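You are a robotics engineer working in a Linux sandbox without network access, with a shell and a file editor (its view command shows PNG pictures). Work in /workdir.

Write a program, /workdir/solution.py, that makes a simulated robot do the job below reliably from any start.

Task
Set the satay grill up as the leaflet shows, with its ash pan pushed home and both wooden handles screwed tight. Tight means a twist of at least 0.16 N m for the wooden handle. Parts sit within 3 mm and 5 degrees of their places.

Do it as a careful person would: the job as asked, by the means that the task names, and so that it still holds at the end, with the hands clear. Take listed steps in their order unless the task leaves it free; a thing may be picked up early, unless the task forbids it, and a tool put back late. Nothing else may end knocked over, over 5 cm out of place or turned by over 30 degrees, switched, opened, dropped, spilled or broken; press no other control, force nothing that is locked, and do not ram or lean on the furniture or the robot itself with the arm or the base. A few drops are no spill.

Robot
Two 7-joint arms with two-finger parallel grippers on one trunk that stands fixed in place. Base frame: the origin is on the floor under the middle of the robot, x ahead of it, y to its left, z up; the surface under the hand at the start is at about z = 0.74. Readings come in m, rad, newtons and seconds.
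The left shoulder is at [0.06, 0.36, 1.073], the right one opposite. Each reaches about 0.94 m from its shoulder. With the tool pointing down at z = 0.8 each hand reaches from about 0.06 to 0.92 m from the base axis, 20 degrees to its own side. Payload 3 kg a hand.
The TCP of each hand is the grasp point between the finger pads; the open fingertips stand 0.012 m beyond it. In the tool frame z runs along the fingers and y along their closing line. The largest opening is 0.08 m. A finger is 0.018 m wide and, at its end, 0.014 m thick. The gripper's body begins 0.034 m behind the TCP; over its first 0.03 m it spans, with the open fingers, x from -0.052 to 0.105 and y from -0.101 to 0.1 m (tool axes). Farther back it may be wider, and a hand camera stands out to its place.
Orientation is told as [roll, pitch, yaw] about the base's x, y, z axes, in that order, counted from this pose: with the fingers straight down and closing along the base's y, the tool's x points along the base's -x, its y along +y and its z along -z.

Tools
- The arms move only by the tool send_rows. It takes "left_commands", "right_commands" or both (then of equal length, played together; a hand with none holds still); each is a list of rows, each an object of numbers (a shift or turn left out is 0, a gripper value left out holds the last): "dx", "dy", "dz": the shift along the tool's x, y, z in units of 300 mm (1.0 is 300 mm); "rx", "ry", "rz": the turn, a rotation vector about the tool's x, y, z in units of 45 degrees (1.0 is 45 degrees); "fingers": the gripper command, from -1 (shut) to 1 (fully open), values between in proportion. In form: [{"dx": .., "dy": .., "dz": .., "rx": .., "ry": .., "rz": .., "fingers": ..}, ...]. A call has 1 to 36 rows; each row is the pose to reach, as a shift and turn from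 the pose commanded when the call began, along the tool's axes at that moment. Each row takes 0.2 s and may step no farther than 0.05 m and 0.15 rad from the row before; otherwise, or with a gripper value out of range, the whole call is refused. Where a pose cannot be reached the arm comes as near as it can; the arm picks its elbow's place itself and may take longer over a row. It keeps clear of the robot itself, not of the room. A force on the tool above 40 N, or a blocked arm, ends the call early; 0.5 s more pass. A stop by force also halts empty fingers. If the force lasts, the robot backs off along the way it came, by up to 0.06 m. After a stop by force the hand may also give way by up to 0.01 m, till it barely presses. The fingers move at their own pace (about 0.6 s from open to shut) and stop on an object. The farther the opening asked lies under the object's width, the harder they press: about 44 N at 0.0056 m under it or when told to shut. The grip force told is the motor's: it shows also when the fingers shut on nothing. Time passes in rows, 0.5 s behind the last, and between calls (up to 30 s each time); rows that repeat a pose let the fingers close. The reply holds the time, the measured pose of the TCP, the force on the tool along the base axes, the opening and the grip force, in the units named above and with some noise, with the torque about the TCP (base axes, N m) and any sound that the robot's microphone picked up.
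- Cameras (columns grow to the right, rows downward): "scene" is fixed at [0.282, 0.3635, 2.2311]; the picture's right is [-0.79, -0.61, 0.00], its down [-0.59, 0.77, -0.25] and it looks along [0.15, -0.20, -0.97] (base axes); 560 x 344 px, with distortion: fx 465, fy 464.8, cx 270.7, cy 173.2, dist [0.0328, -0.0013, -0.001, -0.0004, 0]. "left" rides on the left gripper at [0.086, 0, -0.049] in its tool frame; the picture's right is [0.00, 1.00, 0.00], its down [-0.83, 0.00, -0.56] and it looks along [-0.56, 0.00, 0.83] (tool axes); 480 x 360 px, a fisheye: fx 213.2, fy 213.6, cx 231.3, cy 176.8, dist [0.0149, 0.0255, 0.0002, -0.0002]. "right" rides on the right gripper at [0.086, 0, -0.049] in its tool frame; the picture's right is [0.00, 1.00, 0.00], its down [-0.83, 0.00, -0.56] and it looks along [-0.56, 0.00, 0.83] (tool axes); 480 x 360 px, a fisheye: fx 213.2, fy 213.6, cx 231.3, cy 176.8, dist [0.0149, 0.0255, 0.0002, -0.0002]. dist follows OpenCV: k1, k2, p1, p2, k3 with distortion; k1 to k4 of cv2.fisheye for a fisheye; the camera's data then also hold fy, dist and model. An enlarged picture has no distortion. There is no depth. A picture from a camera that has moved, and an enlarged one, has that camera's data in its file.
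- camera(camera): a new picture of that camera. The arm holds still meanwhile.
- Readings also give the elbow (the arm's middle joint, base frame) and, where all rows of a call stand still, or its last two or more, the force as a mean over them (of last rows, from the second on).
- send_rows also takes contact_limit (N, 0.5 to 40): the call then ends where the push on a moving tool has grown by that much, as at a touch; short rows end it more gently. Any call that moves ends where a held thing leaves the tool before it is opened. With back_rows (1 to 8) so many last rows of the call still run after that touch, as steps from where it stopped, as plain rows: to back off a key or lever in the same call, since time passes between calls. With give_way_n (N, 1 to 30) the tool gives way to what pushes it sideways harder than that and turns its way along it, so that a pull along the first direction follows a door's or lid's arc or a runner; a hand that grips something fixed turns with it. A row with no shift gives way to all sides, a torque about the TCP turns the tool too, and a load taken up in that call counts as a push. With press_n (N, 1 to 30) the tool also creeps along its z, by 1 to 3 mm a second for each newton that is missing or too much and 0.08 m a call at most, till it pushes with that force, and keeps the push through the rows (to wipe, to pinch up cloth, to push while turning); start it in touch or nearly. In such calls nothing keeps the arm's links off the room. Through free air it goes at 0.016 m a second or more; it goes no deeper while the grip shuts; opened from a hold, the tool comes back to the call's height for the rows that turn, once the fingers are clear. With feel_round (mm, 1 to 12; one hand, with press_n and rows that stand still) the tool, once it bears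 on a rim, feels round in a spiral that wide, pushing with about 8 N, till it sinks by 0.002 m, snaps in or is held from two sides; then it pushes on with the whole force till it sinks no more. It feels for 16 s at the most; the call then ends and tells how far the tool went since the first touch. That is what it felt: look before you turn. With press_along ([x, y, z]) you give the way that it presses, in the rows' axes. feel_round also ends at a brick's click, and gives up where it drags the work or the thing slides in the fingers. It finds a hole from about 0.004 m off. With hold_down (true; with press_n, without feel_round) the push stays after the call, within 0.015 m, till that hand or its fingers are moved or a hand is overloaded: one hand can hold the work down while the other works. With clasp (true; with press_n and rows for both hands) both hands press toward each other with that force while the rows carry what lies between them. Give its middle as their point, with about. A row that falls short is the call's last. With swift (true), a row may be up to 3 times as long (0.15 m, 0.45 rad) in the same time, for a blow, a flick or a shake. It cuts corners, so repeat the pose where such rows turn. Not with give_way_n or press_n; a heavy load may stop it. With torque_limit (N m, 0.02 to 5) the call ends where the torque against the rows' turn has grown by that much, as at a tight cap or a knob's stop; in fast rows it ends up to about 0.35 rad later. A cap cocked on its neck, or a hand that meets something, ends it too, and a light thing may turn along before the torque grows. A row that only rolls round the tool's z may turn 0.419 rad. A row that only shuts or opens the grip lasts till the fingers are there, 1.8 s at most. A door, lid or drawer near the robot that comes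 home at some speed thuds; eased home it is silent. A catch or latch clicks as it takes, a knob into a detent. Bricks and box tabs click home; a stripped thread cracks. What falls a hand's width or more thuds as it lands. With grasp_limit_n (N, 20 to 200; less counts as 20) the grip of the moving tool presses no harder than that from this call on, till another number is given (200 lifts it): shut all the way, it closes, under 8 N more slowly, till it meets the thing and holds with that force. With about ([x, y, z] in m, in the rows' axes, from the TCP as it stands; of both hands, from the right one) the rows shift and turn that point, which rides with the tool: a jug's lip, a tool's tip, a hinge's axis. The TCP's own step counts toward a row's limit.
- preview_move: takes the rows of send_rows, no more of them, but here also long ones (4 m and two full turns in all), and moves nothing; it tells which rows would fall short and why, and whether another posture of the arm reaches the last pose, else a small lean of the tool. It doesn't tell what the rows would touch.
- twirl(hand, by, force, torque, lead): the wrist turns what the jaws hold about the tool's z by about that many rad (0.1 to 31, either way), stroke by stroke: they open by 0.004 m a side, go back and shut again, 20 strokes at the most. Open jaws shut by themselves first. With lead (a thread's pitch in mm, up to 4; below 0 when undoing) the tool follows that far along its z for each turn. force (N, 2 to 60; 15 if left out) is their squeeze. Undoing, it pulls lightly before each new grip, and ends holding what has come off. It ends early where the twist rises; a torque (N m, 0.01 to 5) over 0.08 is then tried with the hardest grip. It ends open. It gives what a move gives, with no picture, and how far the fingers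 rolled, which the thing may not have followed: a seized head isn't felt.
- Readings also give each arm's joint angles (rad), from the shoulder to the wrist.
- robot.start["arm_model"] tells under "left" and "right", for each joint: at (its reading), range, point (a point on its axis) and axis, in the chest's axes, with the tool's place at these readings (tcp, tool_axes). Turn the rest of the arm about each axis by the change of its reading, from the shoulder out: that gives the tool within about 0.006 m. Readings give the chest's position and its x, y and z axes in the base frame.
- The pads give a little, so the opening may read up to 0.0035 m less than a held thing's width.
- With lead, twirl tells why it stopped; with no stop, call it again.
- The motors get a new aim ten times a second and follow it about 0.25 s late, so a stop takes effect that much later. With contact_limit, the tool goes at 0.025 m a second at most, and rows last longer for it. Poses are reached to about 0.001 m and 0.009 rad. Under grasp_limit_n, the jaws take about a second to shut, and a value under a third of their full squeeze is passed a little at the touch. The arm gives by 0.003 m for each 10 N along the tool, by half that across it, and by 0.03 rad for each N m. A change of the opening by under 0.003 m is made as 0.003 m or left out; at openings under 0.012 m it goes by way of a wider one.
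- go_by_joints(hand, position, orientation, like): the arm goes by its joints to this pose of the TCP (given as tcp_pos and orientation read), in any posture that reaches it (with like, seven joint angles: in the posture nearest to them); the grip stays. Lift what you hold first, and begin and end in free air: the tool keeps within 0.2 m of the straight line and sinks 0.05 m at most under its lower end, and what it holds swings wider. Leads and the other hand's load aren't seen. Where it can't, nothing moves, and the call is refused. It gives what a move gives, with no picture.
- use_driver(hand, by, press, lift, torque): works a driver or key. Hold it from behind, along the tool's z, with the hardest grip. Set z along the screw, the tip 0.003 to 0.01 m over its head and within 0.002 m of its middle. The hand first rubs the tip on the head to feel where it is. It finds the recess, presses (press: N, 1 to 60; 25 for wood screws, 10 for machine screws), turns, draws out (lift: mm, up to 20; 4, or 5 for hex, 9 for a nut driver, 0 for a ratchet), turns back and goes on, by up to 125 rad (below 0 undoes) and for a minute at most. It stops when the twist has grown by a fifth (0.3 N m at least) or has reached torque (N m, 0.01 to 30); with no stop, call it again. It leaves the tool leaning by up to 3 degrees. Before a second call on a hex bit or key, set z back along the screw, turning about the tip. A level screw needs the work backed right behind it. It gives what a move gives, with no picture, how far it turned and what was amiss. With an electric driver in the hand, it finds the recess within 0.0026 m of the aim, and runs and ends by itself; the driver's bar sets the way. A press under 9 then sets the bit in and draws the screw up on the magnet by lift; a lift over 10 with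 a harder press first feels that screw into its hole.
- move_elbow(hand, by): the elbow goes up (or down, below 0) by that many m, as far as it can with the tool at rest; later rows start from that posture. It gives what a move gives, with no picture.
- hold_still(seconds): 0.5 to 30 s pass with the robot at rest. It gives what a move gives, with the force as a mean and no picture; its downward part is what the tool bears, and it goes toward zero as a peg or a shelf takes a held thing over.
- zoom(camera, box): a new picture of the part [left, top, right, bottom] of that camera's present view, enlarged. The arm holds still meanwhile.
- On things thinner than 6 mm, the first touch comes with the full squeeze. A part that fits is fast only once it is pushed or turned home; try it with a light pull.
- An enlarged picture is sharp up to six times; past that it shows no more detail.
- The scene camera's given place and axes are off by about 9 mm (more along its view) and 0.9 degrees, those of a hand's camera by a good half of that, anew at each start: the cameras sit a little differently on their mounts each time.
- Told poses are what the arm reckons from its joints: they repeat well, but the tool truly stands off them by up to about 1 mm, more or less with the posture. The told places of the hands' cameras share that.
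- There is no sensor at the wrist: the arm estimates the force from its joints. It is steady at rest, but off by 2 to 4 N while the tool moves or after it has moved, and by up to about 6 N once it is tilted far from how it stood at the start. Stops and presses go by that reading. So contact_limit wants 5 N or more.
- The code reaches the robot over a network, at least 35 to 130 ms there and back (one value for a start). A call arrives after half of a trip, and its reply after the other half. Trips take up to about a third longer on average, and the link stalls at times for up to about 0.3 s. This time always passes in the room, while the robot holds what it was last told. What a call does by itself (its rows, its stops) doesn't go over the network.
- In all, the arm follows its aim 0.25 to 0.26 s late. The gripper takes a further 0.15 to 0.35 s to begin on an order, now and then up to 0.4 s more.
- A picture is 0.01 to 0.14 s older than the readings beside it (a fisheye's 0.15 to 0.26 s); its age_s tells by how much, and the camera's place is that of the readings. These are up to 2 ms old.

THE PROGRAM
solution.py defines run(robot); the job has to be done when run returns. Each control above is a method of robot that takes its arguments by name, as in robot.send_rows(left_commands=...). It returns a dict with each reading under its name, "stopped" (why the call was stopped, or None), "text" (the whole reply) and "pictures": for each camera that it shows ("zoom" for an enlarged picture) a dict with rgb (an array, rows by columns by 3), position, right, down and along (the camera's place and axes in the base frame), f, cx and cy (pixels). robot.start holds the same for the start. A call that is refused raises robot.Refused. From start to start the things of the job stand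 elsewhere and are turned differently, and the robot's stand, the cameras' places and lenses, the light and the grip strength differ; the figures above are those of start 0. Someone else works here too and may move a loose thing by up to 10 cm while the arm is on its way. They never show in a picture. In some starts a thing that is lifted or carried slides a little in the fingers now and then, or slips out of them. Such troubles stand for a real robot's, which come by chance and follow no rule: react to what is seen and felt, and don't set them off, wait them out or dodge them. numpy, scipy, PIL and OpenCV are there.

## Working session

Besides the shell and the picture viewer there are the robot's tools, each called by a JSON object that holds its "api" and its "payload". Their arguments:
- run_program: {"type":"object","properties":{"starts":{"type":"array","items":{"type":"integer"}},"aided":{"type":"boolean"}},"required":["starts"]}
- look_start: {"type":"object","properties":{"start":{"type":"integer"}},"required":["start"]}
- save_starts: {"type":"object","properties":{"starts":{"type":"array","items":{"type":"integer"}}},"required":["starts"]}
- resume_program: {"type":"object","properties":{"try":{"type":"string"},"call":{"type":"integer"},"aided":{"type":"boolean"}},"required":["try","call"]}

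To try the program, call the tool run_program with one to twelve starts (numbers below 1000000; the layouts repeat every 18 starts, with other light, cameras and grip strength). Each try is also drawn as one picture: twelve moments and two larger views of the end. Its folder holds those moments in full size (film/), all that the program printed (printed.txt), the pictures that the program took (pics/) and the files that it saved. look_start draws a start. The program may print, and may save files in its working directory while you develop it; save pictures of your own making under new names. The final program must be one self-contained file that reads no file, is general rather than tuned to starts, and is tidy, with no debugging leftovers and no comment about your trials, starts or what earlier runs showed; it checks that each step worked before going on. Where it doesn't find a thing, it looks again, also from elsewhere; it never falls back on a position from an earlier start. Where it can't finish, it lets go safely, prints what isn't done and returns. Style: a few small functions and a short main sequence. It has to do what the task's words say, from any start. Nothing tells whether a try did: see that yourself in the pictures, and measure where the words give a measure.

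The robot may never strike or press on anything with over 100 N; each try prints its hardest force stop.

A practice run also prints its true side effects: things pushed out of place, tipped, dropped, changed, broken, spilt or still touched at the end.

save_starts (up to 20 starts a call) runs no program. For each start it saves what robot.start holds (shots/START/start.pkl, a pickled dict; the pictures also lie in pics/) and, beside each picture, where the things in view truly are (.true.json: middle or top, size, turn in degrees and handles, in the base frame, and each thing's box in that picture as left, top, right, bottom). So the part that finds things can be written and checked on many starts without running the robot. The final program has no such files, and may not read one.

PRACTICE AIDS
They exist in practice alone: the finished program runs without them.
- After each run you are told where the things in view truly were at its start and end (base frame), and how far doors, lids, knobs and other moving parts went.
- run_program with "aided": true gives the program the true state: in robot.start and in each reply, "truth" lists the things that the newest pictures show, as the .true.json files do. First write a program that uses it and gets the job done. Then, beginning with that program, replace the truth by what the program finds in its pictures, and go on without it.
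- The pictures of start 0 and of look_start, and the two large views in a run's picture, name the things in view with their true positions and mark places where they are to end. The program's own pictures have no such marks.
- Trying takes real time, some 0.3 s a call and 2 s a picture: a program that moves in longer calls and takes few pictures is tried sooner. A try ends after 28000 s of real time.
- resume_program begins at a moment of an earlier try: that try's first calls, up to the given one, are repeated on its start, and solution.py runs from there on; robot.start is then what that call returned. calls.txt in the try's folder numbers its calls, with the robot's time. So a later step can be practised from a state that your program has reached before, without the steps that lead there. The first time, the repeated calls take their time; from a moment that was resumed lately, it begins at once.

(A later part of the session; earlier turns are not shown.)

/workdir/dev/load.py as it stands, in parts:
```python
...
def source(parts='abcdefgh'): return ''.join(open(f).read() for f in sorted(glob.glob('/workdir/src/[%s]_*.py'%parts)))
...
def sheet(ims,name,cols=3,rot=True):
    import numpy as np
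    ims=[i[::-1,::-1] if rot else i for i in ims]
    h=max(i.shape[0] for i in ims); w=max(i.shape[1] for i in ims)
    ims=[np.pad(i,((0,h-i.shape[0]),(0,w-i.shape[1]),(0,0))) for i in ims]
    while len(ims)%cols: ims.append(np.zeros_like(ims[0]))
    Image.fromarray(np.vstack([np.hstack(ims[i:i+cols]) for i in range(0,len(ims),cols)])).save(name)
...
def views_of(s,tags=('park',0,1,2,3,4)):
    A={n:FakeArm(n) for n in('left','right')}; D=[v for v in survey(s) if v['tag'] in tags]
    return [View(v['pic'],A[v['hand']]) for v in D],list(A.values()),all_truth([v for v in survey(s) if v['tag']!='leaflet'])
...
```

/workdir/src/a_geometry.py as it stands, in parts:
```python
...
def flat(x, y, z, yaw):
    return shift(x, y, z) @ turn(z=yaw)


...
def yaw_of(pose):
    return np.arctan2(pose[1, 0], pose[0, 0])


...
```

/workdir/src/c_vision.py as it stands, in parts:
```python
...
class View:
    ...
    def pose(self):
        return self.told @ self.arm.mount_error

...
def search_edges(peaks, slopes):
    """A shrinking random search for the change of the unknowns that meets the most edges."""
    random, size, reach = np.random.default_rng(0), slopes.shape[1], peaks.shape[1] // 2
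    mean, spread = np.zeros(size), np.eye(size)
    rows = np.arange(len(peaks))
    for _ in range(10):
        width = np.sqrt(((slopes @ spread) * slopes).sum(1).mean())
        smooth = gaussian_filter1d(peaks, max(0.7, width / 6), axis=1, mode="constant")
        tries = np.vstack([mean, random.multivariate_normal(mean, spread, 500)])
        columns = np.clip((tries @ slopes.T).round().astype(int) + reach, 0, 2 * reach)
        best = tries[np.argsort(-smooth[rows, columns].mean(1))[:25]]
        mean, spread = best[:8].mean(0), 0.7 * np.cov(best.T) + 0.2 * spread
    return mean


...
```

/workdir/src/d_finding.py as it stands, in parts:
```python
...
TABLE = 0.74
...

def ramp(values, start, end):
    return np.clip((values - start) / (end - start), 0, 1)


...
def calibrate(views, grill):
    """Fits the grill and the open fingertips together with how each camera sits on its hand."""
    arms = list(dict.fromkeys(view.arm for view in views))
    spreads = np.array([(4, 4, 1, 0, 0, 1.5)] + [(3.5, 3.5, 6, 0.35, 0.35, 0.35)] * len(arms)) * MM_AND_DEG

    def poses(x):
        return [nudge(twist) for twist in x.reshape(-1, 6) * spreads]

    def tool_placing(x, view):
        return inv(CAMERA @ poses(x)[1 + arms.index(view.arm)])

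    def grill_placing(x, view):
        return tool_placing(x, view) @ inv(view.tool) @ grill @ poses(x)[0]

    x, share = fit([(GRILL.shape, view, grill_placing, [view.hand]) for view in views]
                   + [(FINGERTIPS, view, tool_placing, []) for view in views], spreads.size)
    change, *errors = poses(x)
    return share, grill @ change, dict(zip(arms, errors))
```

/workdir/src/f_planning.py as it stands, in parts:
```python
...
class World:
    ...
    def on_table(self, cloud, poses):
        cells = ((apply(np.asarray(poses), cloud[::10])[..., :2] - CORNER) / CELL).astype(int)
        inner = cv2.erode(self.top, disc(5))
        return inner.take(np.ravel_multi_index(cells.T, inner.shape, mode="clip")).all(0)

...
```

```bash
cd /workdir && cat src/g_steps.py src/h_main.py; cat dev/log.py; cat dev/load.py; cat lg.sh
```

```text
# ---------------------------------------------------------------- looking and travelling

LOOKOUTS = [(0.52, 0.12, 1.05, 0), (0.62, -0.08, 1.03, 55), (0.73, 0.06, 1.03, -180), (0.73, 0.42, 1.05, -90),
            (0.5, 0.52, 1.08, 0)]
SEARCH_ORDER = [GRATE, PAN, LOG, POT, LID, HANDLE, BAR]
SEEN = 0.45


def travel(world, arm, target):
    """Takes the hand and its load to a pose, if need be by way of its parking place."""
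    relief, other = world.relief(arm.load), world.other_arm(arm).balls
    lowest = 0.06 if arm.load else 0.15
    for stops in ([target], [arm.parked, target]):
        ways = [find_way(arm, a, b, relief, arm.cloud, other, lowest) for a, b in zip([arm.pose, *stops], stops)]
        if all(ways):
            return arm.follow(sum(ways, []))
    raise Trouble(f"the {arm.name} hand has no clear way")


def park(world, *arms):
    for arm in arms:
        if gap(arm.pose, arm.parked)[0] > 0.01:
            travel(world, arm, arm.parked)


def look_round(world):
    views = []
    park(world, *world.arms)
    for arm in world.arms:
        arm.grip(0.08)
        for x, y, z, yaw in LOOKOUTS:
            travel(world, arm, flat(x, arm.side * y + 0.03, z, arm.side * yaw * DEG) @ DOWN)
            views.append(arm.look())
        park(world, arm)
        views.append(arm.look())
    return views


def survey(world):
    """Finds everything anew."""
    views = look_round(world)
    fitted = [(thing.kind, inv(world.grill.pose) @ thing.pose, thing.seat) for thing in world.whole_grill()[1:]]
    share, pose, errors = max((calibrate(views, guess) for guess, _ in Overview(views).guesses(GRILL, 3)), key=lambda fit: fit[0])
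    if share < SEEN:
        raise Trouble("the grill was not found")
    for arm in world.arms:
        arm.mount_error = errors[arm]
    things = [Thing(GRILL, pose)] + [Thing(kind, pose @ within, seat) for kind, within, seat in fitted]
    overview = Overview(views)
    for thing in things:
        overview.strike(thing)
    for kind in [kind for kind in SEARCH_ORDER for _ in kind.seats] + [BLOCK]:
        if sum(thing.kind is kind for thing in things) < max(1, len(kind.seats)) and (thing := overview.find(kind, things)):
            things.append(thing)
            overview.strike(thing)
    if things[-1].kind is BLOCK and not any(thing.kind is SHIELD for thing in things):
        block = things[-1].pose
        pose, share = fit_pose(SHIELD.shape, block @ place(0, 0, 8), views, block, (15, 1, 0, 0, 0, 0.5), [t.body for t in things])
        if share > SEEN:
            things.append(Thing(SHIELD, pose))
            overview.strike(things[-1])
    world.things, world.heaps, world.top = things, overview.heaps(), overview.top


def refit(world, thing, views):
    """Corrects the pose of a thing that should still be about where it was."""
    pose, share = fit_resting(thing.kind, thing.pose, views, world.others(thing), 2)
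    if share < SEEN:
        raise Trouble(f"the {thing.kind.name} is no longer where it was")
    if thing is world.grill:
        world.put_grill(pose)
    else:
        thing.pose = pose


def refit_load(world, arm, view):
    """Sees how the load lies between the fingers."""
    thing = arm.load
    blocks = [other.body for other in world.others(thing)]
    pose, share = fit_pose(thing.kind.shape, arm.pose @ arm.held, [view], arm.pose, (3, 0.5, 3, 0.5, 4, 0.3), blocks)
    if share < SEEN:
        raise Trouble(f"the {thing.kind.name} does not lie well in the fingers")
    thing.pose, arm.held = pose, inv(arm.pose) @ pose


# ---------------------------------------------------------------- picking up and putting down

def pick(world, thing, move):
    arm, grasp = move.arm, move.grasp
    thing.pose = move.start
    park(world, world.other_arm(arm))
    arm.grip(grasp.opening * MM)
    travel(world, arm, HOVER @ thing.pose @ grasp.taking)
    refit(world, thing, [arm.look()])
    arm.settle(shift(z=0.03) @ thing.pose @ grasp.taking)
    refit(world, thing, [arm.look()])
    if arm.feel(thing.pose @ grasp.taking) > 2 * MM:
        raise Trouble(f"the hand met something on its way to the {thing.kind.name}")
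    if not -6 < arm.grip(0) / MM - grasp.width < 3:
        raise Trouble(f"the fingers missed the {thing.kind.name}")
    arm.load, arm.held, arm.taken_at = thing, inv(grasp.pose), thing.pose
    arm.follow(straight(arm.pose, shift(z=0.02) @ arm.pose, 0.007))
    refit_load(world, arm, arm.look())


def line_up(world, arm, within):
    """Brings the load to a pose in the grill's frame, by sight."""
    for _ in range(4):
        view = arm.look()
        refit_load(world, arm, view)
        refit(world, world.grill, [view])
        distance, angle = gap(arm.load.pose, world.grill.pose @ within)
        arm.settle(world.grill.pose @ within @ inv(arm.held))
        if distance < 2.5 * MM and angle < 1.5 * DEG:
            return
    raise Trouble(f"the {arm.load.kind.name} could not be lined up")


def release(arm, opening):
    arm.load.pose, arm.load = arm.pose @ arm.held, None
    arm.grip(opening * MM)


def withdraw(arm):
    arm.follow(straight(arm.pose, HOVER @ arm.pose, 0.012))


def put_aside(world, move):
    arm = move.arm
    travel(world, arm, shift(z=0.03) @ move.end @ inv(arm.held))
    refit_load(world, arm, arm.look())
    arm.settle(shift(z=0.015) @ move.end @ inv(arm.held))
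    arm.feel(shift(z=-1 * MM) @ move.end @ inv(arm.held))
    thing = arm.load
    release(arm, move.grasp.opening)
    thing.pose = move.end
    withdraw(arm)


def screw_on(arm, seat):
    """Feels the handle onto its stud and turns it till it is tight."""
    if arm.feel(shift(z=4 * MM) @ seat @ inv(arm.held)) > 3 * MM:
        arm.link.call("send_rows", **{f"{arm.name}_commands": [{}] * 4}, press_n=10, feel_round=4)
    if (arm.pose @ arm.held)[2, 3] - seat[2, 3] > 7 * MM:
        raise Trouble("the handle did not go onto its stud")
    thing = arm.load
    release(arm, 40)
    arm.settle(flat(*thing.pose[:3, 3], yaw_of(thing.pose)) @ HANDLE.grasps[0].pose)
    for _ in range(3):
        reply = arm.link.call("twirl", hand=arm.name, by=25, lead=1.25, torque=0.3)
        if "rose to the torque" in reply["text"]:
            return
    raise Trouble("the handle did not get tight")


def fit_in(world, move):
    arm, thing, kind = move.arm, move.arm.load, move.arm.load.kind
    within = inv(world.grill.pose) @ move.end
    travel(world, arm, world.entry(kind, move) @ inv(arm.held))
    line_up(world, arm, place(*kind.entry) @ within)
    seat = world.grill.pose @ within
    if kind is HANDLE:
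        screw_on(arm, seat)
    else:
        if arm.feel(seat @ inv(arm.held)) > 2 * MM:
            raise Trouble(f"the {kind.name} did not go into its place")
        release(arm, move.grasp.opening)
    thing.pose, thing.seat = seat, move.seat
    withdraw(arm)
    check_seated(world, thing, [arm.look()])


def check_seated(world, thing, views):
    refit(world, world.grill, views)
    axes = shift(*thing.middle) @ turn(z=yaw_of(world.grill.pose))
    spread = (2, 2, 2, 1, 1, thing.kind.spin > 30)
    pose, share = fit_pose(thing.kind.shape, thing.pose, views, axes, spread, [other.body for other in world.others(thing)])
    return share, twist_of(inv(axes) @ pose @ inv(thing.pose) @ axes) / MM_AND_DEG


def carry_grill(world, carry):
    """Both hands take the grill by its walls and set it down elsewhere."""
    grill, hands = world.grill, list(zip(world.arms, carry.grips))
    park(world, *world.arms)
    for arm, grip in hands:
        arm.grip(14 * MM)
        travel(world, arm, HOVER @ grill.pose @ grip)
    refit(world, grill, [arm.look() for arm in world.arms])
    for arm, grip in hands:
        arm.settle(shift(z=0.035) @ grill.pose @ grip)
        if arm.feel(grill.pose @ grip) > 2 * MM:
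            raise Trouble("the hand met something on its way to the grill's wall")
    if not all([0.5 * MM < arm.grip(0) < 6 * MM for arm in world.arms]):
        raise Trouble("the fingers missed the grill's wall")
    end = flat(*carry.path[-1][:2, 3], TABLE, yaw_of(carry.path[-1]))
    poses = [*straight(grill.pose, carry.path[0], 0.004), *carry.path, *straight(carry.path[-1], end, 0.004)]
    stopped = world.arms[0].link.drive({arm: [pose @ inv(grill.pose) @ arm.pose for pose in poses] for arm in world.arms})
    if stopped:
        raise Trouble(f"the grill could not be carried ({stopped})")
    world.put_grill(end)
    for arm in world.arms:
        arm.grip(14 * MM)
    for arm in world.arms:
        withdraw(arm)
    refit(world, grill, [arm.look() for arm in world.arms])


def let_go(world):
    """Sets down what a hand still holds, where it came from, and takes the hands up."""
    for arm in world.arms:
        if arm.load and arm.reading("opening") > 1 * MM:
            put_back(world, arm)
        arm.load = None
        arm.grip(min(0.08, max(arm.reading("opening") + 8 * MM, 14 * MM)))
    for arm in world.arms:
        if arm.pose[2, 3] < TABLE + 0.15:
            withdraw(arm)


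def put_back(world, arm):
    withdraw(arm)
    travel(world, arm, shift(z=0.03) @ arm.taken_at @ inv(arm.held))
    arm.feel(arm.taken_at @ inv(arm.held))


def install(world, kind):
    """Brings all things of a kind to their seats."""
    for _ in range(8):
        if not world.loose(kind):
            return
        cost, move, thing = min(((*world.next_move(thing), thing) for thing in world.loose(kind)), key=lambda plan: plan[0])
        if move is None:
            break
        pick(world, thing, move)
        (put_aside if move.seat is None else fit_in)(world, move)
    raise Trouble(f"no way was found to fit the {kind.name}")


def run(robot):
    link = Link(robot)
    world = World([Arm(link, "left", 1), Arm(link, "right", -1)])
    for attempt in range(3):
        try:
            survey(world)
            if len(world.whole_grill()) == 1:
                for carry in plan_grill(world)[1]:
                    carry_grill(world, carry)
            for kind in LEAFLET_ORDER:
                install(world, kind)
            park(world, *world.arms)
            return
        except Trouble as trouble:
            print(trouble)
            let_go(world)


# ======== development logging (not part of the final program)
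import pickle, time, traceback, os
_log = open('log.txt', 'w'); _state = dict(calls=0, truth=[], t=0, world=None)
def log(*a):
    print('[%d %.0fs]' % (_state['calls'], _state['t']), *a, file=_log, flush=True)
def _r(v, n=1): return np.round(np.asarray(v, float), n).tolist()
def true_pose(t):
    n=t['name'].split()[-1]; P=flat(*t['centre'][:2],t['foot_top_z'][0],t['yaw']*DEG)
    if n=='grill': return n,GRILL,P@shift(y=0.0295)
    if n=='pan': return n,PAN,P@shift(y=-0.033)
    if n=='handle': return n,HANDLE,(flat(*t['centre'],t['yaw']*DEG)@turn(y=-PI/2) if t['tilt']>45 else flat(*t['centre'],0))@shift(z=-0.0265)
    if n=='block': return n,BLOCK,P@turn(z=PI/2)
    return n,dict(grate=GRATE,log=LOG,bar=BAR,shield=SHIELD,pot=POT,lid=LID).get(n),P
def _versus(shape, pose):
    c = apply(pose, shape.middle)[0]; best = None
    for t in _state['truth']:
        n, K, P = true_pose(t)
        if K is not None and K.shape is shape:
            tc = apply(P, shape.middle)[0] if K is GRILL else np.array(t['centre'])
            if best is None or norm(c - tc) < norm(best[0]): best = (c - tc, t)
    return '' if best is None else 'err %s tilt %s/%.1f yaw %s/%.1f' % (_r(best[0] / MM), best[1]['tilt'], np.arccos(np.clip(pose[2, 2], -1, 1)) / DEG, best[1]['yaw'], yaw_of(pose) / DEG)
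_call = Link.call
def call(self, control, **kw):
    _state['calls'] += 1
    r = _call(self, control, **kw)
    _state['t'] = r.get('t', _state['t'])
    if r.get('truth') and control in ('camera', 'zoom'): _state['truth'] = r['truth']
    extra = [l for l in r['text'].split('\n') if l and not l.startswith(('left_', 'right_', 't:', 'chest', 'truth', 'stopped')) and 'joints allow' not in l and control not in ('camera', 'zoom')]
    opts = {k: v for k, v in kw.items() if 'commands' not in k}
    if r.get('stopped') or extra:
        hands = [h for h in ('left', 'right') if h + '_commands' in kw or kw.get('hand') == h]
        log('  ', control, opts, (r.get('stopped') or '')[:90], ' / '.join(extra)[:400], [(_r(r[h + '_contact_force']), r[h + '_opening']) for h in hands])
    return r
Link.call = call
_fit_pose = fit_pose
_names = {id(k.shape): k.name for k in LEAFLET_ORDER + [GRILL, BLOCK]}
def fit_pose(shape, pose, views, axes, spread, blocks=(), **kw):
    p, q = _fit_pose(shape, pose, views, axes, spread, blocks, **kw)
    if len(views) < 4:
        import sys
        f = sys._getframe(1); who = f.f_code.co_name if f.f_code.co_name != 'fit_resting' else f.f_back.f_code.co_name
        log('   fit', who, _names[id(shape)], 'q %.2f' % q, 'chg', _r(twist_of(inv(axes) @ p @ inv(pose) @ axes) / MM_AND_DEG), _versus(shape, p))
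        _state.setdefault('fits', []).append((_state['calls'], _names[id(shape)], pose, p, axes, spread, [v.pose for v in views], [v.tool for v in views]))
    return p, q
def dump(world):
    pickle.dump(dict(things=[(t.kind.name, t.pose, None if t.seat is None else [i for i, s in enumerate(t.kind.seats) if s is t.seat][0]) for t in world.things],
                     heaps=world.heaps.astype(np.uint16), top=world.top, arms=[(a.mount_error, a.table_tint) for a in world.arms]), open('state%03d.pkl' % _state['calls'], 'wb'))
def restore(world, path):
    d = pickle.load(open(path, 'rb')); K = {k.name: k for k in LEAFLET_ORDER + [GRILL, BLOCK]}
    world.things = [Thing(K[n], p, None if s is None else K[n].seats[s]) for n, p, s in d['things']]; world.heaps = d['heaps'].astype(float); world.top = d['top']
    for a, (m, t) in zip(world.arms, d['arms']): a.mount_error, a.table_tint = m, t
def _wrap(name):
    f = globals().get(name)
    if f is None: return
    def g(*a, **k):
        w = a[0] if isinstance(a[0], World) else None; t0 = time.process_time()
        if name == 'survey' and RESUME and not _state.get('resumed'):
            _state['resumed'] = True; restore(w, '/workdir/runs/%s/state%03d.pkl' % RESUME); _state['calls'] = RESUME[1]; return
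        if name == 'pick':
            dump(w); m = a[2]; k_ = a[1].kind
            log('PICK', k_.name, m.arm.name, 'grasp', [i for i, x in enumerate(k_.grasps) if x is m.grasp], 'from', _r(m.start[:3, 3], 3), 'to', _r(m.end[:3, 3], 3), 'seat' if m.seat is not None else 'spot')
        else: log(name.upper(), *[x.kind.name if isinstance(x, Thing) else x.name for x in a if isinstance(x, (Thing, Kind, Arm))])
        try: r = f(*a, **k)
        except Trouble as e:
            log('TROUBLE in', name, e); raise
        if name == 'survey':
            log('  found', [(t.kind.name.split()[-1], 'S' * (t.seat is not None)) for t in w.things], [_r(twist_of(x.mount_error) / MM_AND_DEG) for x in w.arms], 'cpu %.0f' % (time.process_time() - t0)); dump(w)
        return r
    globals()[name] = g
for _n in ('survey', 'pick', 'put_aside', 'fit_in', 'carry_grill', 'let_go', 'screw_on', 'push_home'): _wrap(_n)
_run = run
def run(robot):
    try: _run(robot)
    except Exception:
        log(traceback.format_exc()); print(traceback.format_exc()[-150:])
    pickle.dump(_state.get('fits'), open('fits.pkl', 'wb')); log('END')
import sys,pickle,time,glob; sys.path.insert(0,'/workdir')
def source(parts='abcdefgh'): return ''.join(open(f).read() for f in sorted(glob.glob('/workdir/src/[%s]_*.py'%parts)))
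def survey(s): return pickle.load(open(f'/workdir/runs/012_start{s}/survey.pkl' if s<9 else f'/workdir/runs/013_start{s+18}/survey.pkl','rb'))
from PIL import Image
def sheet(ims,name,cols=3,rot=True):
    import numpy as np
    ims=[i[::-1,::-1] if rot else i for i in ims]
    h=max(i.shape[0] for i in ims); w=max(i.shape[1] for i in ims)
    ims=[np.pad(i,((0,h-i.shape[0]),(0,w-i.shape[1]),(0,0))) for i in ims]
    while len(ims)%cols: ims.append(np.zeros_like(ims[0]))
    Image.fromarray(np.vstack([np.hstack(ims[i:i+cols]) for i in range(0,len(ims),cols)])).save(name)
def true_pose(t):
    n=t['name'].split()[-1]; P=flat(*t['centre'][:2],t['foot_top_z'][0],t['yaw']*DEG)
    if n=='grill': return n,GRILL,P@shift(y=0.0295)
    if n=='pan': return n,PAN,P@shift(y=-0.033)
    if n=='handle': return n,HANDLE,(flat(*t['centre'],t['yaw']*DEG)@turn(y=-PI/2) if t['tilt']>45 else flat(*t['centre'],0))@shift(z=-0.0265)
    if n=='block': return n,BLOCK,P@turn(z=PI/2)
    S=dict(grate=GRATE,log=LOG,bar=BAR,shield=SHIELD,pot=POT,lid=LID).get(n)
    return n,S,P
def all_truth(D):
    T={}
    for v in D:
        for t in v.get('truth') or []: T[(t['name'],tuple(t['centre']))]=t
    return [x for x in map(true_pose,T.values()) if x[1]]
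class FakeArm:
    def __init__(s,name): import numpy as np; s.name=name; s.side=1 if name=='left' else -1; s.mount_error=np.eye(4); s.hand=hand_shape(80); s.table_tint=None
def views_of(s,tags=('park',0,1,2,3,4)):
    A={n:FakeArm(n) for n in('left','right')}; D=[v for v in survey(s) if v['tag'] in tags]
    return [View(v['pic'],A[v['hand']]) for v in D],list(A.values()),all_truth([v for v in survey(s) if v['tag']!='leaflet'])
def world_of(s):
    W=World([Arm(None,'left',1),Arm(None,'right',-1)]); d=pickle.load(open(f'/workdir/dev/world{s}.pkl','rb'))
    K={k.name:k for k in LEAFLET_ORDER+[GRILL,BLOCK]}
    W.things=[Thing(K[n],p) for n,p in d['things']]; W.heaps=d['heaps']; W.top=d['top']; return W
def draw_world(W,label=''):
    R=W.relief(); h=R.floors[0][::3,::3].astype(float); im=cv2.applyColorMap((np.sqrt(h/280)*255).clip(0,255).astype(np.uint8),cv2.COLORMAP_TURBO)[...,::-1].copy(); im[W.top==0]=40
    im=im[::-1,::-1][20:300,40:580].copy(); cv2.putText(im,str(label),(5,25),0,0.8,(255,255,255),2); return im
def load_pic(path):
    import json, numpy as np
    d=json.load(open(path.replace('.png','.json'))); d['rgb']=np.array(Image.open(path).convert('RGB')); return d
def overlay(view,bodies,box=None,k=3):
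    import numpy as np, cv2
    im=cv2.resize(view.picture['rgb'],None,fx=k,fy=k,interpolation=cv2.INTER_CUBIC); im=(255*(im/255.)**0.7).astype(np.uint8)
    for (shape,pose),col in zip(bodies,[(255,0,0),(0,255,0),(0,255,255),(255,0,255),(255,255,0)]*4):
        P=inv(view.pose)@pose; i=shape.outline(inv(P)[:3,3]); pts=apply(P,shape.points[i]); pts=pts[pts[:,2]>0.005]
        for u,v in (view.pixels(pts)+0.5)*k-0.5: cv2.circle(im,(int(round(u)),int(round(v))),1,col,-1)
    return im if box is None else im[box[1]*k:box[3]*k,box[0]*k:box[2]*k]
def run_views(run):
    """{call: View} for a run, with its calibration, and the fits that it made"""
    import numpy as np, os
    d=f'/workdir/runs/{run}'; calls=[int(l.split()[0]) for l in open(d+'/calls.txt') if l.split()[-1]=='camera']
    pics=[p for p in sorted(glob.glob(d+'/pics/*.png')) if not os.path.basename(p).startswith('000') and 'zoom' not in p]
    st=pickle.load(open(sorted(glob.glob(d+'/state*.pkl'))[0],'rb')); A={}
    for n,(m,t) in zip(('left','right'),st['arms']): A[n]=FakeArm(n); A[n].mount_error=m; A[n].table_tint=t
    class Lazy(dict):
        def __missing__(s,c):
            p=pics[calls.index(c)]; s[c]=View(load_pic(p),A[p.split('_')[-1][:-4]]); return s[c]
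    V=Lazy(); V.calls=calls
    return V,pickle.load(open(d+'/fits.pkl','rb'))
def run_fits(run):
    """views, and fits as dicts with the true centre"""
    import re, numpy as np
    V,F=run_views(run); K={k.name:k for k in LEAFLET_ORDER+[GRILL,BLOCK]}; out=[]
    L=[l for l in open(f'/workdir/runs/{run}/log.txt') if '    fit ' in l]; assert len(L)==len(F)
    for f,l in zip(F,L):
        m=re.search(r'err (\[.*?\]) tilt (\S+)/\S+ yaw (\S+)/',l); k=K[f[1]]
        out.append(dict(call=f[0],kind=k,init=f[2],pose=f[3],axes=f[4],spread=f[5],who=l.split()[3],n=len(f[6]),more=f[8:],
            true=None if not m else apply(f[3],k.shape.middle)[0]-np.array(eval(m[1]))*MM,tilt=m and float(m[2]),yaw=m and float(m[3])))
    return V,out
def recalibrate(run,V):
    G=pickle.load(open(sorted(glob.glob(f'/workdir/runs/{run}/state*.pkl'))[0],'rb'))['things'][0][1]
    W=[V[c] for c in V.calls[:12]]
    for v in W: v.hand=(hand_shape(80),v.tool)
    q,G,E=calibrate(W,G)
    for a,e in E.items(): a.mount_error=e
    return G
#!/bin/bash
# lg.sh run [from-pattern] : compact log
f=/workdir/runs/$1/log.txt
if [ -n "$2" ]; then sed -n "/$2/,\$p" $f; else cat $f; fi | grep -v '^  ' | sed -e 's/the force on the tool changed by as much as was asked[^[]*/TOUCH /; s/-0\.0\b/0/g; s/\b0\.0\b/0/g; s/    / /; s/wooden //; s/, /,/g' | cut -c1-${3:-210}
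```

```bash
cd /workdir && cat /tmp/f4.py; echo ------; cat /tmp/t5.py; echo ------; cat /tmp/r4.py; echo -----; cat /tmp/o1.py; echo ----; cat /tmp/t8.py
```

```text
exec(open('/workdir/dev/load.py').read()); exec(source('abcde'))
np.set_printoptions(suppress=True,linewidth=200,precision=2)
C=pickle.load(open('dev/cal2.pkl','rb')); R=[]; rng=np.random.default_rng(1); out={}
for s in range(18):
    V,A,T=views_of(s); G0=[x[2] for x in T if x[0]=='grill'][0]
    q,G,E=calibrate(V,G0@flat(*rng.normal(0,0.005,2),0,rng.normal(0,0.03)))
    d=[twist_of(inv(CAMERA@E[a]@inv(CAMERA))@CAMERA@e@inv(CAMERA))/MM_AND_DEG for a,e in zip(A,C[s][1])]
    out[s]=(G,[E[a] for a in A])
    print(s,'%.2f'%q,(G-G0)[:2,3]*1000,(C[s][0]-G0)[:2,3]*1000,d[0],d[1]); R+=d
print(np.mean(R,0),np.std(R,0)); pickle.dump(out,open('dev/cal3.pkl','wb'))
------
exec(open('/workdir/dev/load.py').read()); exec(source('abcde'))
np.set_printoptions(suppress=True,linewidth=200)
def cmp(kind,pose,T):
    n=kind.name.split()[-1]; c=apply(pose,kind.shape.middle)[0]
    t=min([x for x in T if x[0]==n],key=lambda x:norm(apply(x[2],kind.shape.middle)[0]-c),default=None)
    if t is None: return 'none'
    ax=2 if n=='handle' else 0
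    d=(np.arctan2(pose[1,ax],pose[0,ax])-np.arctan2(t[2][1,ax],t[2][0,ax]))/DEG; per=kind.period; d=(d+per/2)%per-per/2
    e=(c-apply(t[2],kind.shape.middle)[0])*1000
    return '%s %.1f'%(n,norm(e))+('(%.0f)!!'%d if norm(e)>3 or abs(d)>4 else '')
for s in map(int,sys.argv[1:]):
    t0=time.time(); V,A,T=views_of(s,(0,1,2,3,4,'park')); V=V[5::-1]+V[:5:-1]; P=Overview(V)
    R=[calibrate(V,p) for p,_ in P.guesses(GRILL,3)]
    q,G,E=max(R,key=lambda r:r[0])
    for a in A: a.mount_error=E[a]
    things=[Thing(GRILL,G)]; P=Overview(V); P.strike(things[0]); out=[cmp(GRILL,G,T)]
    for kind in (GRATE,PAN,LOG,LOG,POT,LID,HANDLE,HANDLE,BAR,BAR,BLOCK):
        t=P.find(kind,things); out.append(cmp(kind,t.pose,T) if t else kind.name+' MISSING')
        if t: things.append(t); P.strike(t)
    B=things[-1].pose; p,q=fit_pose(SHIELD.shape,B@place(0,0,8),V,B,(15,1,0,0,0,0.5),[t.body for t in things]); out.append(cmp(SHIELD,p,T)+' q%.2f'%q); things.append(Thing(SHIELD,p)); P.strike(things[-1])
    H=P.heaps(); print(s,', '.join(out),round(time.time()-t0))
    pickle.dump(dict(things=[(t.kind.name,t.pose) for t in things],heaps=H,top=P.top),open(f'dev/world{s}.pkl','wb'))
------
__name__='x'; exec(open('/tmp/r1.py').read())
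E=[]
for run in RUNS+sys.argv[1:]:
    V,Fs=run_fits(run); recalibrate(run,V)
    for f in Fs:
        k=f['kind']
        if f['n']==1 and f['true'] is not None and norm(apply(f['pose'],k.shape.middle)[0]-f['true'])<0.008:
            v=V[f['call']]; bl=[(g['kind'].shape,g['pose']) for g in Fs if g['call']==f['call'] and g is not f]
            v.hand=(hand_shape(round(k.grasps[0].width/2)*2+(10 if f['who']!='refit_load' else 0) if k.grasps else 30),v.tool)
            ax=shift(*apply(f['pose'],k.shape.middle)[0])
            p,q=fit_pose(k.shape,f['pose'],[v],ax,(2,2,2,0.2,0.2,0.5*(k.period>1)),bl); e=(apply(p,k.shape.middle)[0]-f['true'])/MM
            E.append((k.name+' '+f['who'],np.r_[v.tool[:3,:3].T@e,e,q]))
for n in sorted(set(k for k,_ in E)):
    A=np.array([e for k,e in E if k==n]); print('%-28s %2d'%(n,len(A)),'tool',A.mean(0)[:3],A.std(0)[:3],'base',A.mean(0)[3:],A.std(0)[3:])
-----
exec(open('/workdir/dev/load.py').read()); exec(source('abcde'))
K={k.name:k for k in LEAFLET_ORDER+[GRILL,BLOCK]}; ims=[]
for a in sys.argv[1:]:
    run,c=a.split(':'); V,F=run_views(run); c=int(c)
    ims.append(overlay(V[c],[(K[f[1]].shape,f[3]) for f in F if f[0]==c],None,3 if len(sys.argv)<3 else 2))
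sheet(ims,'pics/a.png',1 if len(ims)==1 else 2,False)
----
exec(open('/workdir/dev/load.py').read()); exec(source('abcdef'))
ims=[]
fm=lambda P:'(%.3f %.3f %.0f)'%(P[0,3],P[1,3],yaw_of(P)/DEG)
for s in map(int,sys.argv[1:]):
    W=world_of(s); out=[fm(W.grill.pose)]; t0=time.time()
    cost,C=plan_grill(W); out.append('%.0f'%cost)
    if C is None: out.append('NO CARRY')
    for c in C or []:
        out.append('carry %s %s lift %.0f'%(fm(c.path[-1]),[(g[:3,3]*1000).round().astype(int).tolist() for g in c.grips],(c.path[0][2,3]-TABLE)*1000)); W.put_grill(flat(*c.path[-1][:2,3],TABLE,yaw_of(c.path[-1])))
    out.append('%ds'%(time.time()-t0)); ims.append(draw_world(W,s))
    if abs(yaw_of(W.grill.pose)+PI/2)>1: print(s,out); continue
    for kind in LEAFLET_ORDER:
        for n in range(6):
            if not W.loose(kind): break
            c,m,t=min([(*W.next_move(t),t) for t in W.loose(kind)],key=lambda x:x[0])
            if m is None:
                out.append(kind.name.split()[-1]+' FAIL'); t.seat=W.free_seats(kind)[0]; t.pose=W.grill.pose@t.seat; continue
            g=[i for i,x in enumerate(kind.grasps) if x is m.grasp][0]
            out.append('%s %s%d %.1f%s'%(kind.name.split()[-1],m.arm.name[0],g,c,'' if m.seat is not None else '->%s'%m.end[:3,3].round(2)))
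            t.pose,t.seat=m.end,m.seat
    print(s,' | '.join(out),round(time.time()-t0),flush=True)
sheet(ims,'pics/w%s.png'%sys.argv[1],3,False)
```

```bash
cd /workdir && time python /tmp/f4.py
```

```text
0 0.76 [-0.65  0.58] [-0.23  0.61] [ 1.02  1.11 -1.46  0.14 -0.09  0.08] [ 0.13  1.27 -1.11  0.16  0.06  0.12]
1 0.77 [0.63 0.07] [0.87 0.1 ] [ 0.43  0.4  -1.67  0.01  0.05  0.04] [-0.42  0.57 -1.65  0.1   0.21  0.07]
2 0.78 [-0.83  0.27] [-0.23  0.5 ] [ 0.93 -0.24 -1.48 -0.04 -0.06 -0.01] [ 0.09 -0.21 -1.62 -0.01  0.09  0.03]
3 0.81 [-0.08  0.57] [0.13 0.54] [-0.12  0.26 -2.01 -0.01  0.11  0.04] [-0.33  0.59 -2.83  0.14  0.23  0.06]
4 0.79 [-0.56  0.71] [-0.28  0.66] [-0.05 -0.38 -0.29 -0.06  0.12 -0.02] [-0.46  0.65  0.05  0.1   0.14  0.09]
5 0.80 [-0.    0.68] [0.42 0.44] [ 0.66  0.4  -0.98  0.03 -0.03  0.04] [-0.01  0.09 -0.69  0.01  0.05  0.06]
6 0.80 [-1.1  -0.33] [-0.92 -0.25] [-0.23 -0.06 -0.69 -0.03  0.08 -0.01] [-0.82  0.59 -2.13  0.1   0.29  0.06]
7 0.79 [0.27 0.66] [0.62 0.52] [ 1.13 -0.32 -0.73 -0.08 -0.1  -0.02] [-0.59  0.23 -0.17  0.03  0.11  0.1 ]
8 0.54 [ 0.89 -9.09] [0.6  0.98] [-0.57 -5.36  4.44 -0.36 -0.   -0.63] [ 0.81 -2.69  2.49 -0.33 -0.19 -0.33]
9 0.80 [-0.29  0.66] [-0.21  0.81] [-0.13  1.56 -0.51  0.19  0.08  0.11] [-0.55  0.66 -0.83  0.08  0.18  0.06]
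10 0.78 [-0.2  -1.21] [ 0.17 -1.55] [ 0.7   0.64  0.12  0.05 -0.1   0.07] [ 0.01  0.7  -0.77  0.09  0.06  0.11]
11 0.75 [ 0.63 -0.3 ] [1.19 0.08] [ 0.71 -1.29 -2.98 -0.24  0.13 -0.1 ] [ 0.2   0.26 -0.52 -0.   -0.01  0.08]
12 0.79 [0.34 0.68] [0.72 0.69] [ 0.18 -0.41 -0.61 -0.08  0.11 -0.  ] [-0.18  1.56  0.61  0.17  0.08  0.12]
13 0.79 [ 0.51 -0.3 ] [ 0.89 -0.35] [ 1.13  0.28 -1.47  0.02 -0.05  0.02] [ 0.16 -0.47 -0.71 -0.08  0.04  0.03]
14 0.82 [-0.31  1.  ] [-0.11  1.01] [-0.12  0.51 -1.79  0.    0.15  0.06] [-0.02  0.67 -1.28  0.11  0.12  0.06]
15 0.72 [-0.31 -0.04] [0.13 0.12] [ 0.55  0.73 -1.73  0.07  0.01  0.05] [ 0.14  0.4  -3.27  0.1   0.17  0.06]
16 0.78 [-0.25  1.09] [0.08 1.22] [ 0.47 -0.71 -1.62 -0.09  0.03 -0.05] [-0.44  0.49 -0.95  0.07  0.18  0.08]
17 0.81 [-0.36 -0.55] [-0.25 -0.25] [ 0.63  0.25 -1.23  0.03 -0.04  0.06] [ 0.32  0.28 -0.69  0.02  0.02  0.04]
[ 0.15  0.08 -0.91  0.01  0.06  0.02] [0.52 1.2  1.37 0.12 0.1  0.13]
real	0m30.463s
user	0m59.326s
sys	0m0.334s
```

```bash
cd /workdir && cat > /tmp/f5.py <<'E'
exec(open('/workdir/dev/load.py').read()); src=source('abcde')
mode=sys.argv[1]
if mode=='rounds': src=src.replace("for _ in range(10):\n        width","for _ in range(8 + size):\n        width")
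exec(src)
np.set_printoptions(suppress=True,linewidth=200,precision=2)
bad=0;t0=time.time()
for s in range(18):
    V,A,T=views_of(s); G0=[x[2] for x in T if x[0]=='grill'][0]; out=[]
    rng=np.random.default_rng(s)
    for k in range(3):
        q,G,E=calibrate(V,G0@flat(*rng.normal(0,0.005,2),0,rng.normal(0,0.03)))
        if mode=='twice': q,G,E=calibrate(V,flat(*G[:2,3],TABLE,yaw_of(G)))
        e=norm((G-G0)[:2,3])*1000; bad+=e>2; out.append('%.2f/%.1f'%(q,e))
    print(s,*out,end=' | ')
print('\nbad',bad,time.time()-t0)
E
export OMP_NUM_THREADS=1 OPENBLAS_NUM_THREADS=1; (python /tmp/f5.py base > /tmp/a1.txt; python /tmp/f5.py twice > /tmp/a3.txt) & python /tmp/f5.py rounds > /tmp/a2.txt; wait; cat /tmp/a1.txt /tmp/a2.txt /tmp/a3.txt
```

```text
0 0.76/0.9 0.76/0.9 0.76/0.9 | 1 0.77/0.6 0.77/0.6 0.77/0.6 | 2 0.78/0.9 0.78/0.9 0.78/0.9 | 3 0.81/0.6 0.81/0.6 0.81/0.6 | 4 0.80/0.9 0.79/0.9 0.79/0.9 | 5 0.80/0.7 0.80/0.7 0.80/0.7 | 6 0.80/1.1 0.80/1.1 0.80/1.1 | 7 0.79/0.7 0.79/0.7 0.79/0.7 | 8 0.78/1.0 0.78/1.0 0.78/1.0 | 9 0.77/0.7 0.80/0.7 0.80/0.7 | 10 0.78/1.3 0.78/1.2 0.78/1.2 | 11 0.75/0.7 0.75/0.7 0.75/0.7 | 12 0.79/0.8 0.79/0.8 0.79/0.8 | 13 0.76/0.5 0.79/0.6 0.79/0.6 | 14 0.82/1.0 0.82/1.1 0.82/1.0 | 15 0.69/0.3 0.72/0.3 0.69/0.2 | 16 0.78/1.1 0.78/1.1 0.78/1.1 | 17 0.81/0.7 0.81/0.7 0.81/0.7 | 
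bad 0 89.22994709014893
0 0.76/0.9 0.76/0.9 0.76/0.9 | 1 0.77/0.6 0.77/0.6 0.77/0.6 | 2 0.78/0.9 0.78/0.9 0.78/0.9 | 3 0.81/0.6 0.81/0.6 0.81/0.6 | 4 0.79/0.9 0.80/0.9 0.79/0.9 | 5 0.80/0.7 0.80/0.7 0.80/0.7 | 6 0.80/1.1 0.80/1.1 0.80/1.2 | 7 0.79/0.7 0.79/0.7 0.79/0.7 | 8 0.78/1.0 0.78/1.0 0.78/1.0 | 9 0.77/0.7 0.80/0.7 0.80/0.7 | 10 0.78/1.3 0.78/1.2 0.78/1.2 | 11 0.75/0.7 0.75/0.7 0.75/0.7 | 12 0.79/0.8 0.79/0.8 0.79/0.8 | 13 0.76/0.5 0.79/0.6 0.79/0.6 | 14 0.82/1.0 0.82/1.1 0.82/1.0 | 15 0.69/0.2 0.72/0.3 0.69/0.2 | 16 0.78/1.1 0.78/1.1 0.78/1.1 | 17 0.81/0.7 0.81/0.7 0.81/0.7 | 
bad 0 95.11730194091797
0 0.76/0.9 0.76/0.9 0.76/0.9 | 1 0.77/0.6 0.77/0.6 0.77/0.6 | 2 0.78/0.9 0.78/0.9 0.78/0.9 | 3 0.81/0.6 0.81/0.6 0.81/0.6 | 4 0.79/0.9 0.80/0.9 0.80/0.9 | 5 0.80/0.7 0.80/0.7 0.80/0.7 | 6 0.80/1.2 0.80/1.2 0.80/1.1 | 7 0.79/0.7 0.79/0.7 0.79/0.7 | 8 0.78/1.0 0.78/1.0 0.78/1.0 | 9 0.80/0.7 0.80/0.7 0.80/0.7 | 10 0.78/1.2 0.78/1.2 0.78/1.2 | 11 0.75/0.7 0.75/0.7 0.75/0.7 | 12 0.79/0.7 0.79/0.7 0.79/0.8 | 13 0.79/0.6 0.79/0.6 0.79/0.6 | 14 0.82/1.0 0.82/1.0 0.82/1.0 | 15 0.72/0.3 0.72/0.3 0.72/0.3 | 16 0.78/1.1 0.78/1.1 0.78/1.1 | 17 0.81/0.7 0.81/0.7 0.81/0.7 | 
bad 0 151.1986002922058
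```

```bash
cd /workdir && cat /tmp/r1.py | head -30; python - <<'E'
import re
s=open('dev/load.py').read()
s=s.replace("    q,G,E=calibrate(W,G)\n","    q,G,E=calibrate(W,G); q,G,E=max((q,G,E),calibrate(W,G),key=lambda r:r[0])\n")
open('dev/load.py','w').write(s)
s=open('src/d_finding.py').read()
s=s.replace("    return share, grill @ change, dict(zip(arms, errors))","    return share, on_table(grill @ change), dict(zip(arms, errors))")
s=s.replace('''def ramp(values''','''def on_table(pose):
    return flat(*pose[:2, 3], TABLE, yaw_of(pose))


def ramp(values''')
open('src/d_finding.py','w').write(s)
E
time python /tmp/r4.py
```

```text
exec(open('/workdir/dev/load.py').read()); exec(source('abcde')); exec(open('dev/refine.py').read())
np.set_printoptions(suppress=True,linewidth=200,precision=2)
K={k.name:k for k in LEAFLET_ORDER+[GRILL,BLOCK]}
def gather(kind,runs,layouts=(),inhand=None):
    G=[]
    for run in runs:
        V,F=run_views(run)
        for f in F:
            if f[1]==kind.name and len(f[6])==1 and (inhand is None or inhand==(f[5][2]==3)):
                v=V[f[0]]; op=f[8] if len(f)>8 else round(kind.grasps[0].width/2)*2+(10 if f[5][2]!=3 else 0) if kind.grasps else 30
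                G.append([(v,f[3],[(hand_shape(op),v.tool)]+[(K[g[1]].shape,g[3]) for g in F if g[0]==f[0] and g is not f])])
    C=pickle.load(open('dev/cal3.pkl','rb'))
    for s in layouts:
        V,A,T=views_of(s)
        for a,e in zip(A,C[s][1]): a.mount_error=e
        if kind is GRILL: G+=[[(v,C[s][0],[v.hand])] for v in V[1::2]]
        else:
            W=pickle.load(open(f'dev/world{s}.pkl','rb'))['things']
            for n,p in W:
                if n==kind.name: G.append([(v,p,[v.hand]+[(K[m].shape,o) for m,o in W if o is not p]) for v in V if norm(v.pose[:3,3]-p[:3,3])<0.48])
    return G
RUNS=['015_start14','015_start12','015_start9','015_start0']
def grill_fields(S):
    P=S.points/MM; x,y,z=P.T; ring=norm(P[:,:2]-(138,-88),axis=1); R=(ring<31.5); B=~R
    def d(mask,axis,sign=1):
        o=0*P; o[mask,axis]=(sign*np.ones(len(P)))[mask]; return o
    def rad(mask):
        o=0*P; o[mask,:2]=unit(P[mask,:2]-(138,-88)); return o
    near=lambda a,v: abs(a-v)<0.05; sx,sy=np.sign(x),np.sign(y); ax,ay=abs(x),abs(y); clip=(y>57)
    return dict(ringx=d(R,0),ringy=d(R,1),rout=rad(R&(ring>30.5)),rin=rad(R&(ring<30)&(z>70)),rtop=d(R&near(z,72),2),rbot=d(R&near(z,54.2),2),
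ash pan check_seated          3 tool [-1.57  0.73  1.49] [1.06 1.12 0.37] base [-0.74 -0.65 -2.06  0.97] [0.89 1.08 0.75 0.  ]
ash pan refit                18 tool [-1.33  0.72  0.66] [0.74 0.95 0.76] base [-0.8  -0.64 -1.2   0.96] [0.7  1.02 0.83 0.01]
ash pan refit_load           23 tool [-1.54  0.34  0.55] [0.63 0.89 0.62] base [-1.1  -0.26 -1.21  0.95] [0.5  0.91 0.73 0.04]
charcoal log check_seated     2 tool [ 0.8  -0.05 -0.63] [0.63 0.21 0.51] base [-0.01  0.8   0.62  0.45] [0.18 0.64 0.5  0.01]
charcoal log refit            4 tool [ 0.33  0.16 -0.1 ] [0.11 0.25 0.43] base [0.31 0.27 0.1  0.8 ] [0.08 0.19 0.43 0.04]
charcoal log refit_load       5 tool [ 0.15 -0.03 -0.82] [0.41 0.28 0.47] base [-0.09  0.22  0.81  0.6 ] [0.32 0.34 0.46 0.12]
fire grate check_seated       1 tool [ 0.37 -0.1   0.47] [0. 0. 0.] base [-0.36 -0.09 -0.47  0.65] [0. 0. 0. 0.]
fire grate refit              6 tool [ 0.18 -0.2   0.46] [0.45 0.21 0.16] base [ 0.18  0.26 -0.46  0.68] [0.23 0.41 0.16 0.13]
fire grate refit_load         6 tool [ 0.03 -0.56  0.31] [1.   0.37 0.33] base [ 0.74  0.08 -0.31  0.45] [0.73 0.61 0.33 0.05]
grill refit                  48 tool [ 0.14  0.29 -0.63] [0.81 0.83 0.63] base [-0.68 -0.08  0.5   0.78] [0.56 0.88 0.66 0.12]
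skewer bar refit              4 tool [-2.   -0.25  1.35] [0.78 0.63 1.71] base [-1.99  0.28 -1.34  0.94] [0.79 0.62 1.71 0.02]
skewer bar refit_load         6 tool [-2.43  0.12 -2.23] [0.4  0.45 1.25] base [-0.64 -1.64  2.23  0.8 ] [1.15 1.36 1.25 0.06]
wooden handle check_seated    8 tool [0.36 0.19 0.87] [0.51 0.53 0.73] base [-0.08 -0.04 -0.88  0.75] [0.66 0.53 0.73 0.11]
wooden handle refit          32 tool [-0.2  -0.14 -0.01] [0.83 0.93 0.5 ] base [-0.65 -0.27  0.1   0.81] [0.61 0.9  0.41 0.1 ]
wooden handle refit_load     35 tool [0.3  0.11 0.03] [0.59 0.88 0.8 ] base [-0.44 -0.25 -0.18  0.84] [0.65 0.79 0.73 0.09]
real	0m21.126s
user	0m38.912s
sys	0m0.180s
```

```bash
cd /workdir && cat > /tmp/v1.py <<'E'
exec(open('/workdir/dev/load.py').read()); exec(source('abcde'))
ims=[]
for s in (9,12,14):
    V,A,T=views_of(s,('park',))
    ims+=[v.picture['rgb'] for v in V]
sheet(ims,'pics/a.png',2,False)
E
python /tmp/v1.py; ls runs/*/pics/*zoom* | head -5; python - <<'E'
import json,glob
f=sorted(glob.glob('/workdir/runs/*/pics/*zoom*.json'))[-1]; print(f,open(f).read()[:700])
f=sorted(glob.glob('/workdir/runs/015_start9/pics/*left.json'))[-1]; print(f,open(f).read()[:700])
E
```

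```text
runs/002_start0/pics/001_zoom.json
runs/002_start0/pics/001_zoom.png
runs/002_start0/pics/002_zoom.json
runs/002_start0/pics/002_zoom.png
runs/003_start0/pics/003_zoom.json
/workdir/runs/013_start35/pics/018_zoom.json {"position": [0.434, 0.1506, 1.0988], "right": [0.0009, 1.0, -0.0011], "down": [0.8243, -0.0001, 0.5662], "along": [0.5662, -0.0014, -0.8243], "f": 288.9, "cx": 217.7, "cy": 45.7, "age_s": 0.246}
/workdir/runs/015_start9/pics/265_left.json {"position": [0.5362, 0.2843, 0.8319], "right": [-0.9989, -0.0466, -0.0056], "down": [-0.0416, 0.8239, 0.5652], "along": [-0.0218, 0.5648, -0.8249], "f": 213.2, "cx": 231.3, "cy": 176.8, "fy": 213.6, "dist": [0.0149, 0.0255, 0.0002, -0.0002], "model": "fisheye", "age_s": 0.17}
```

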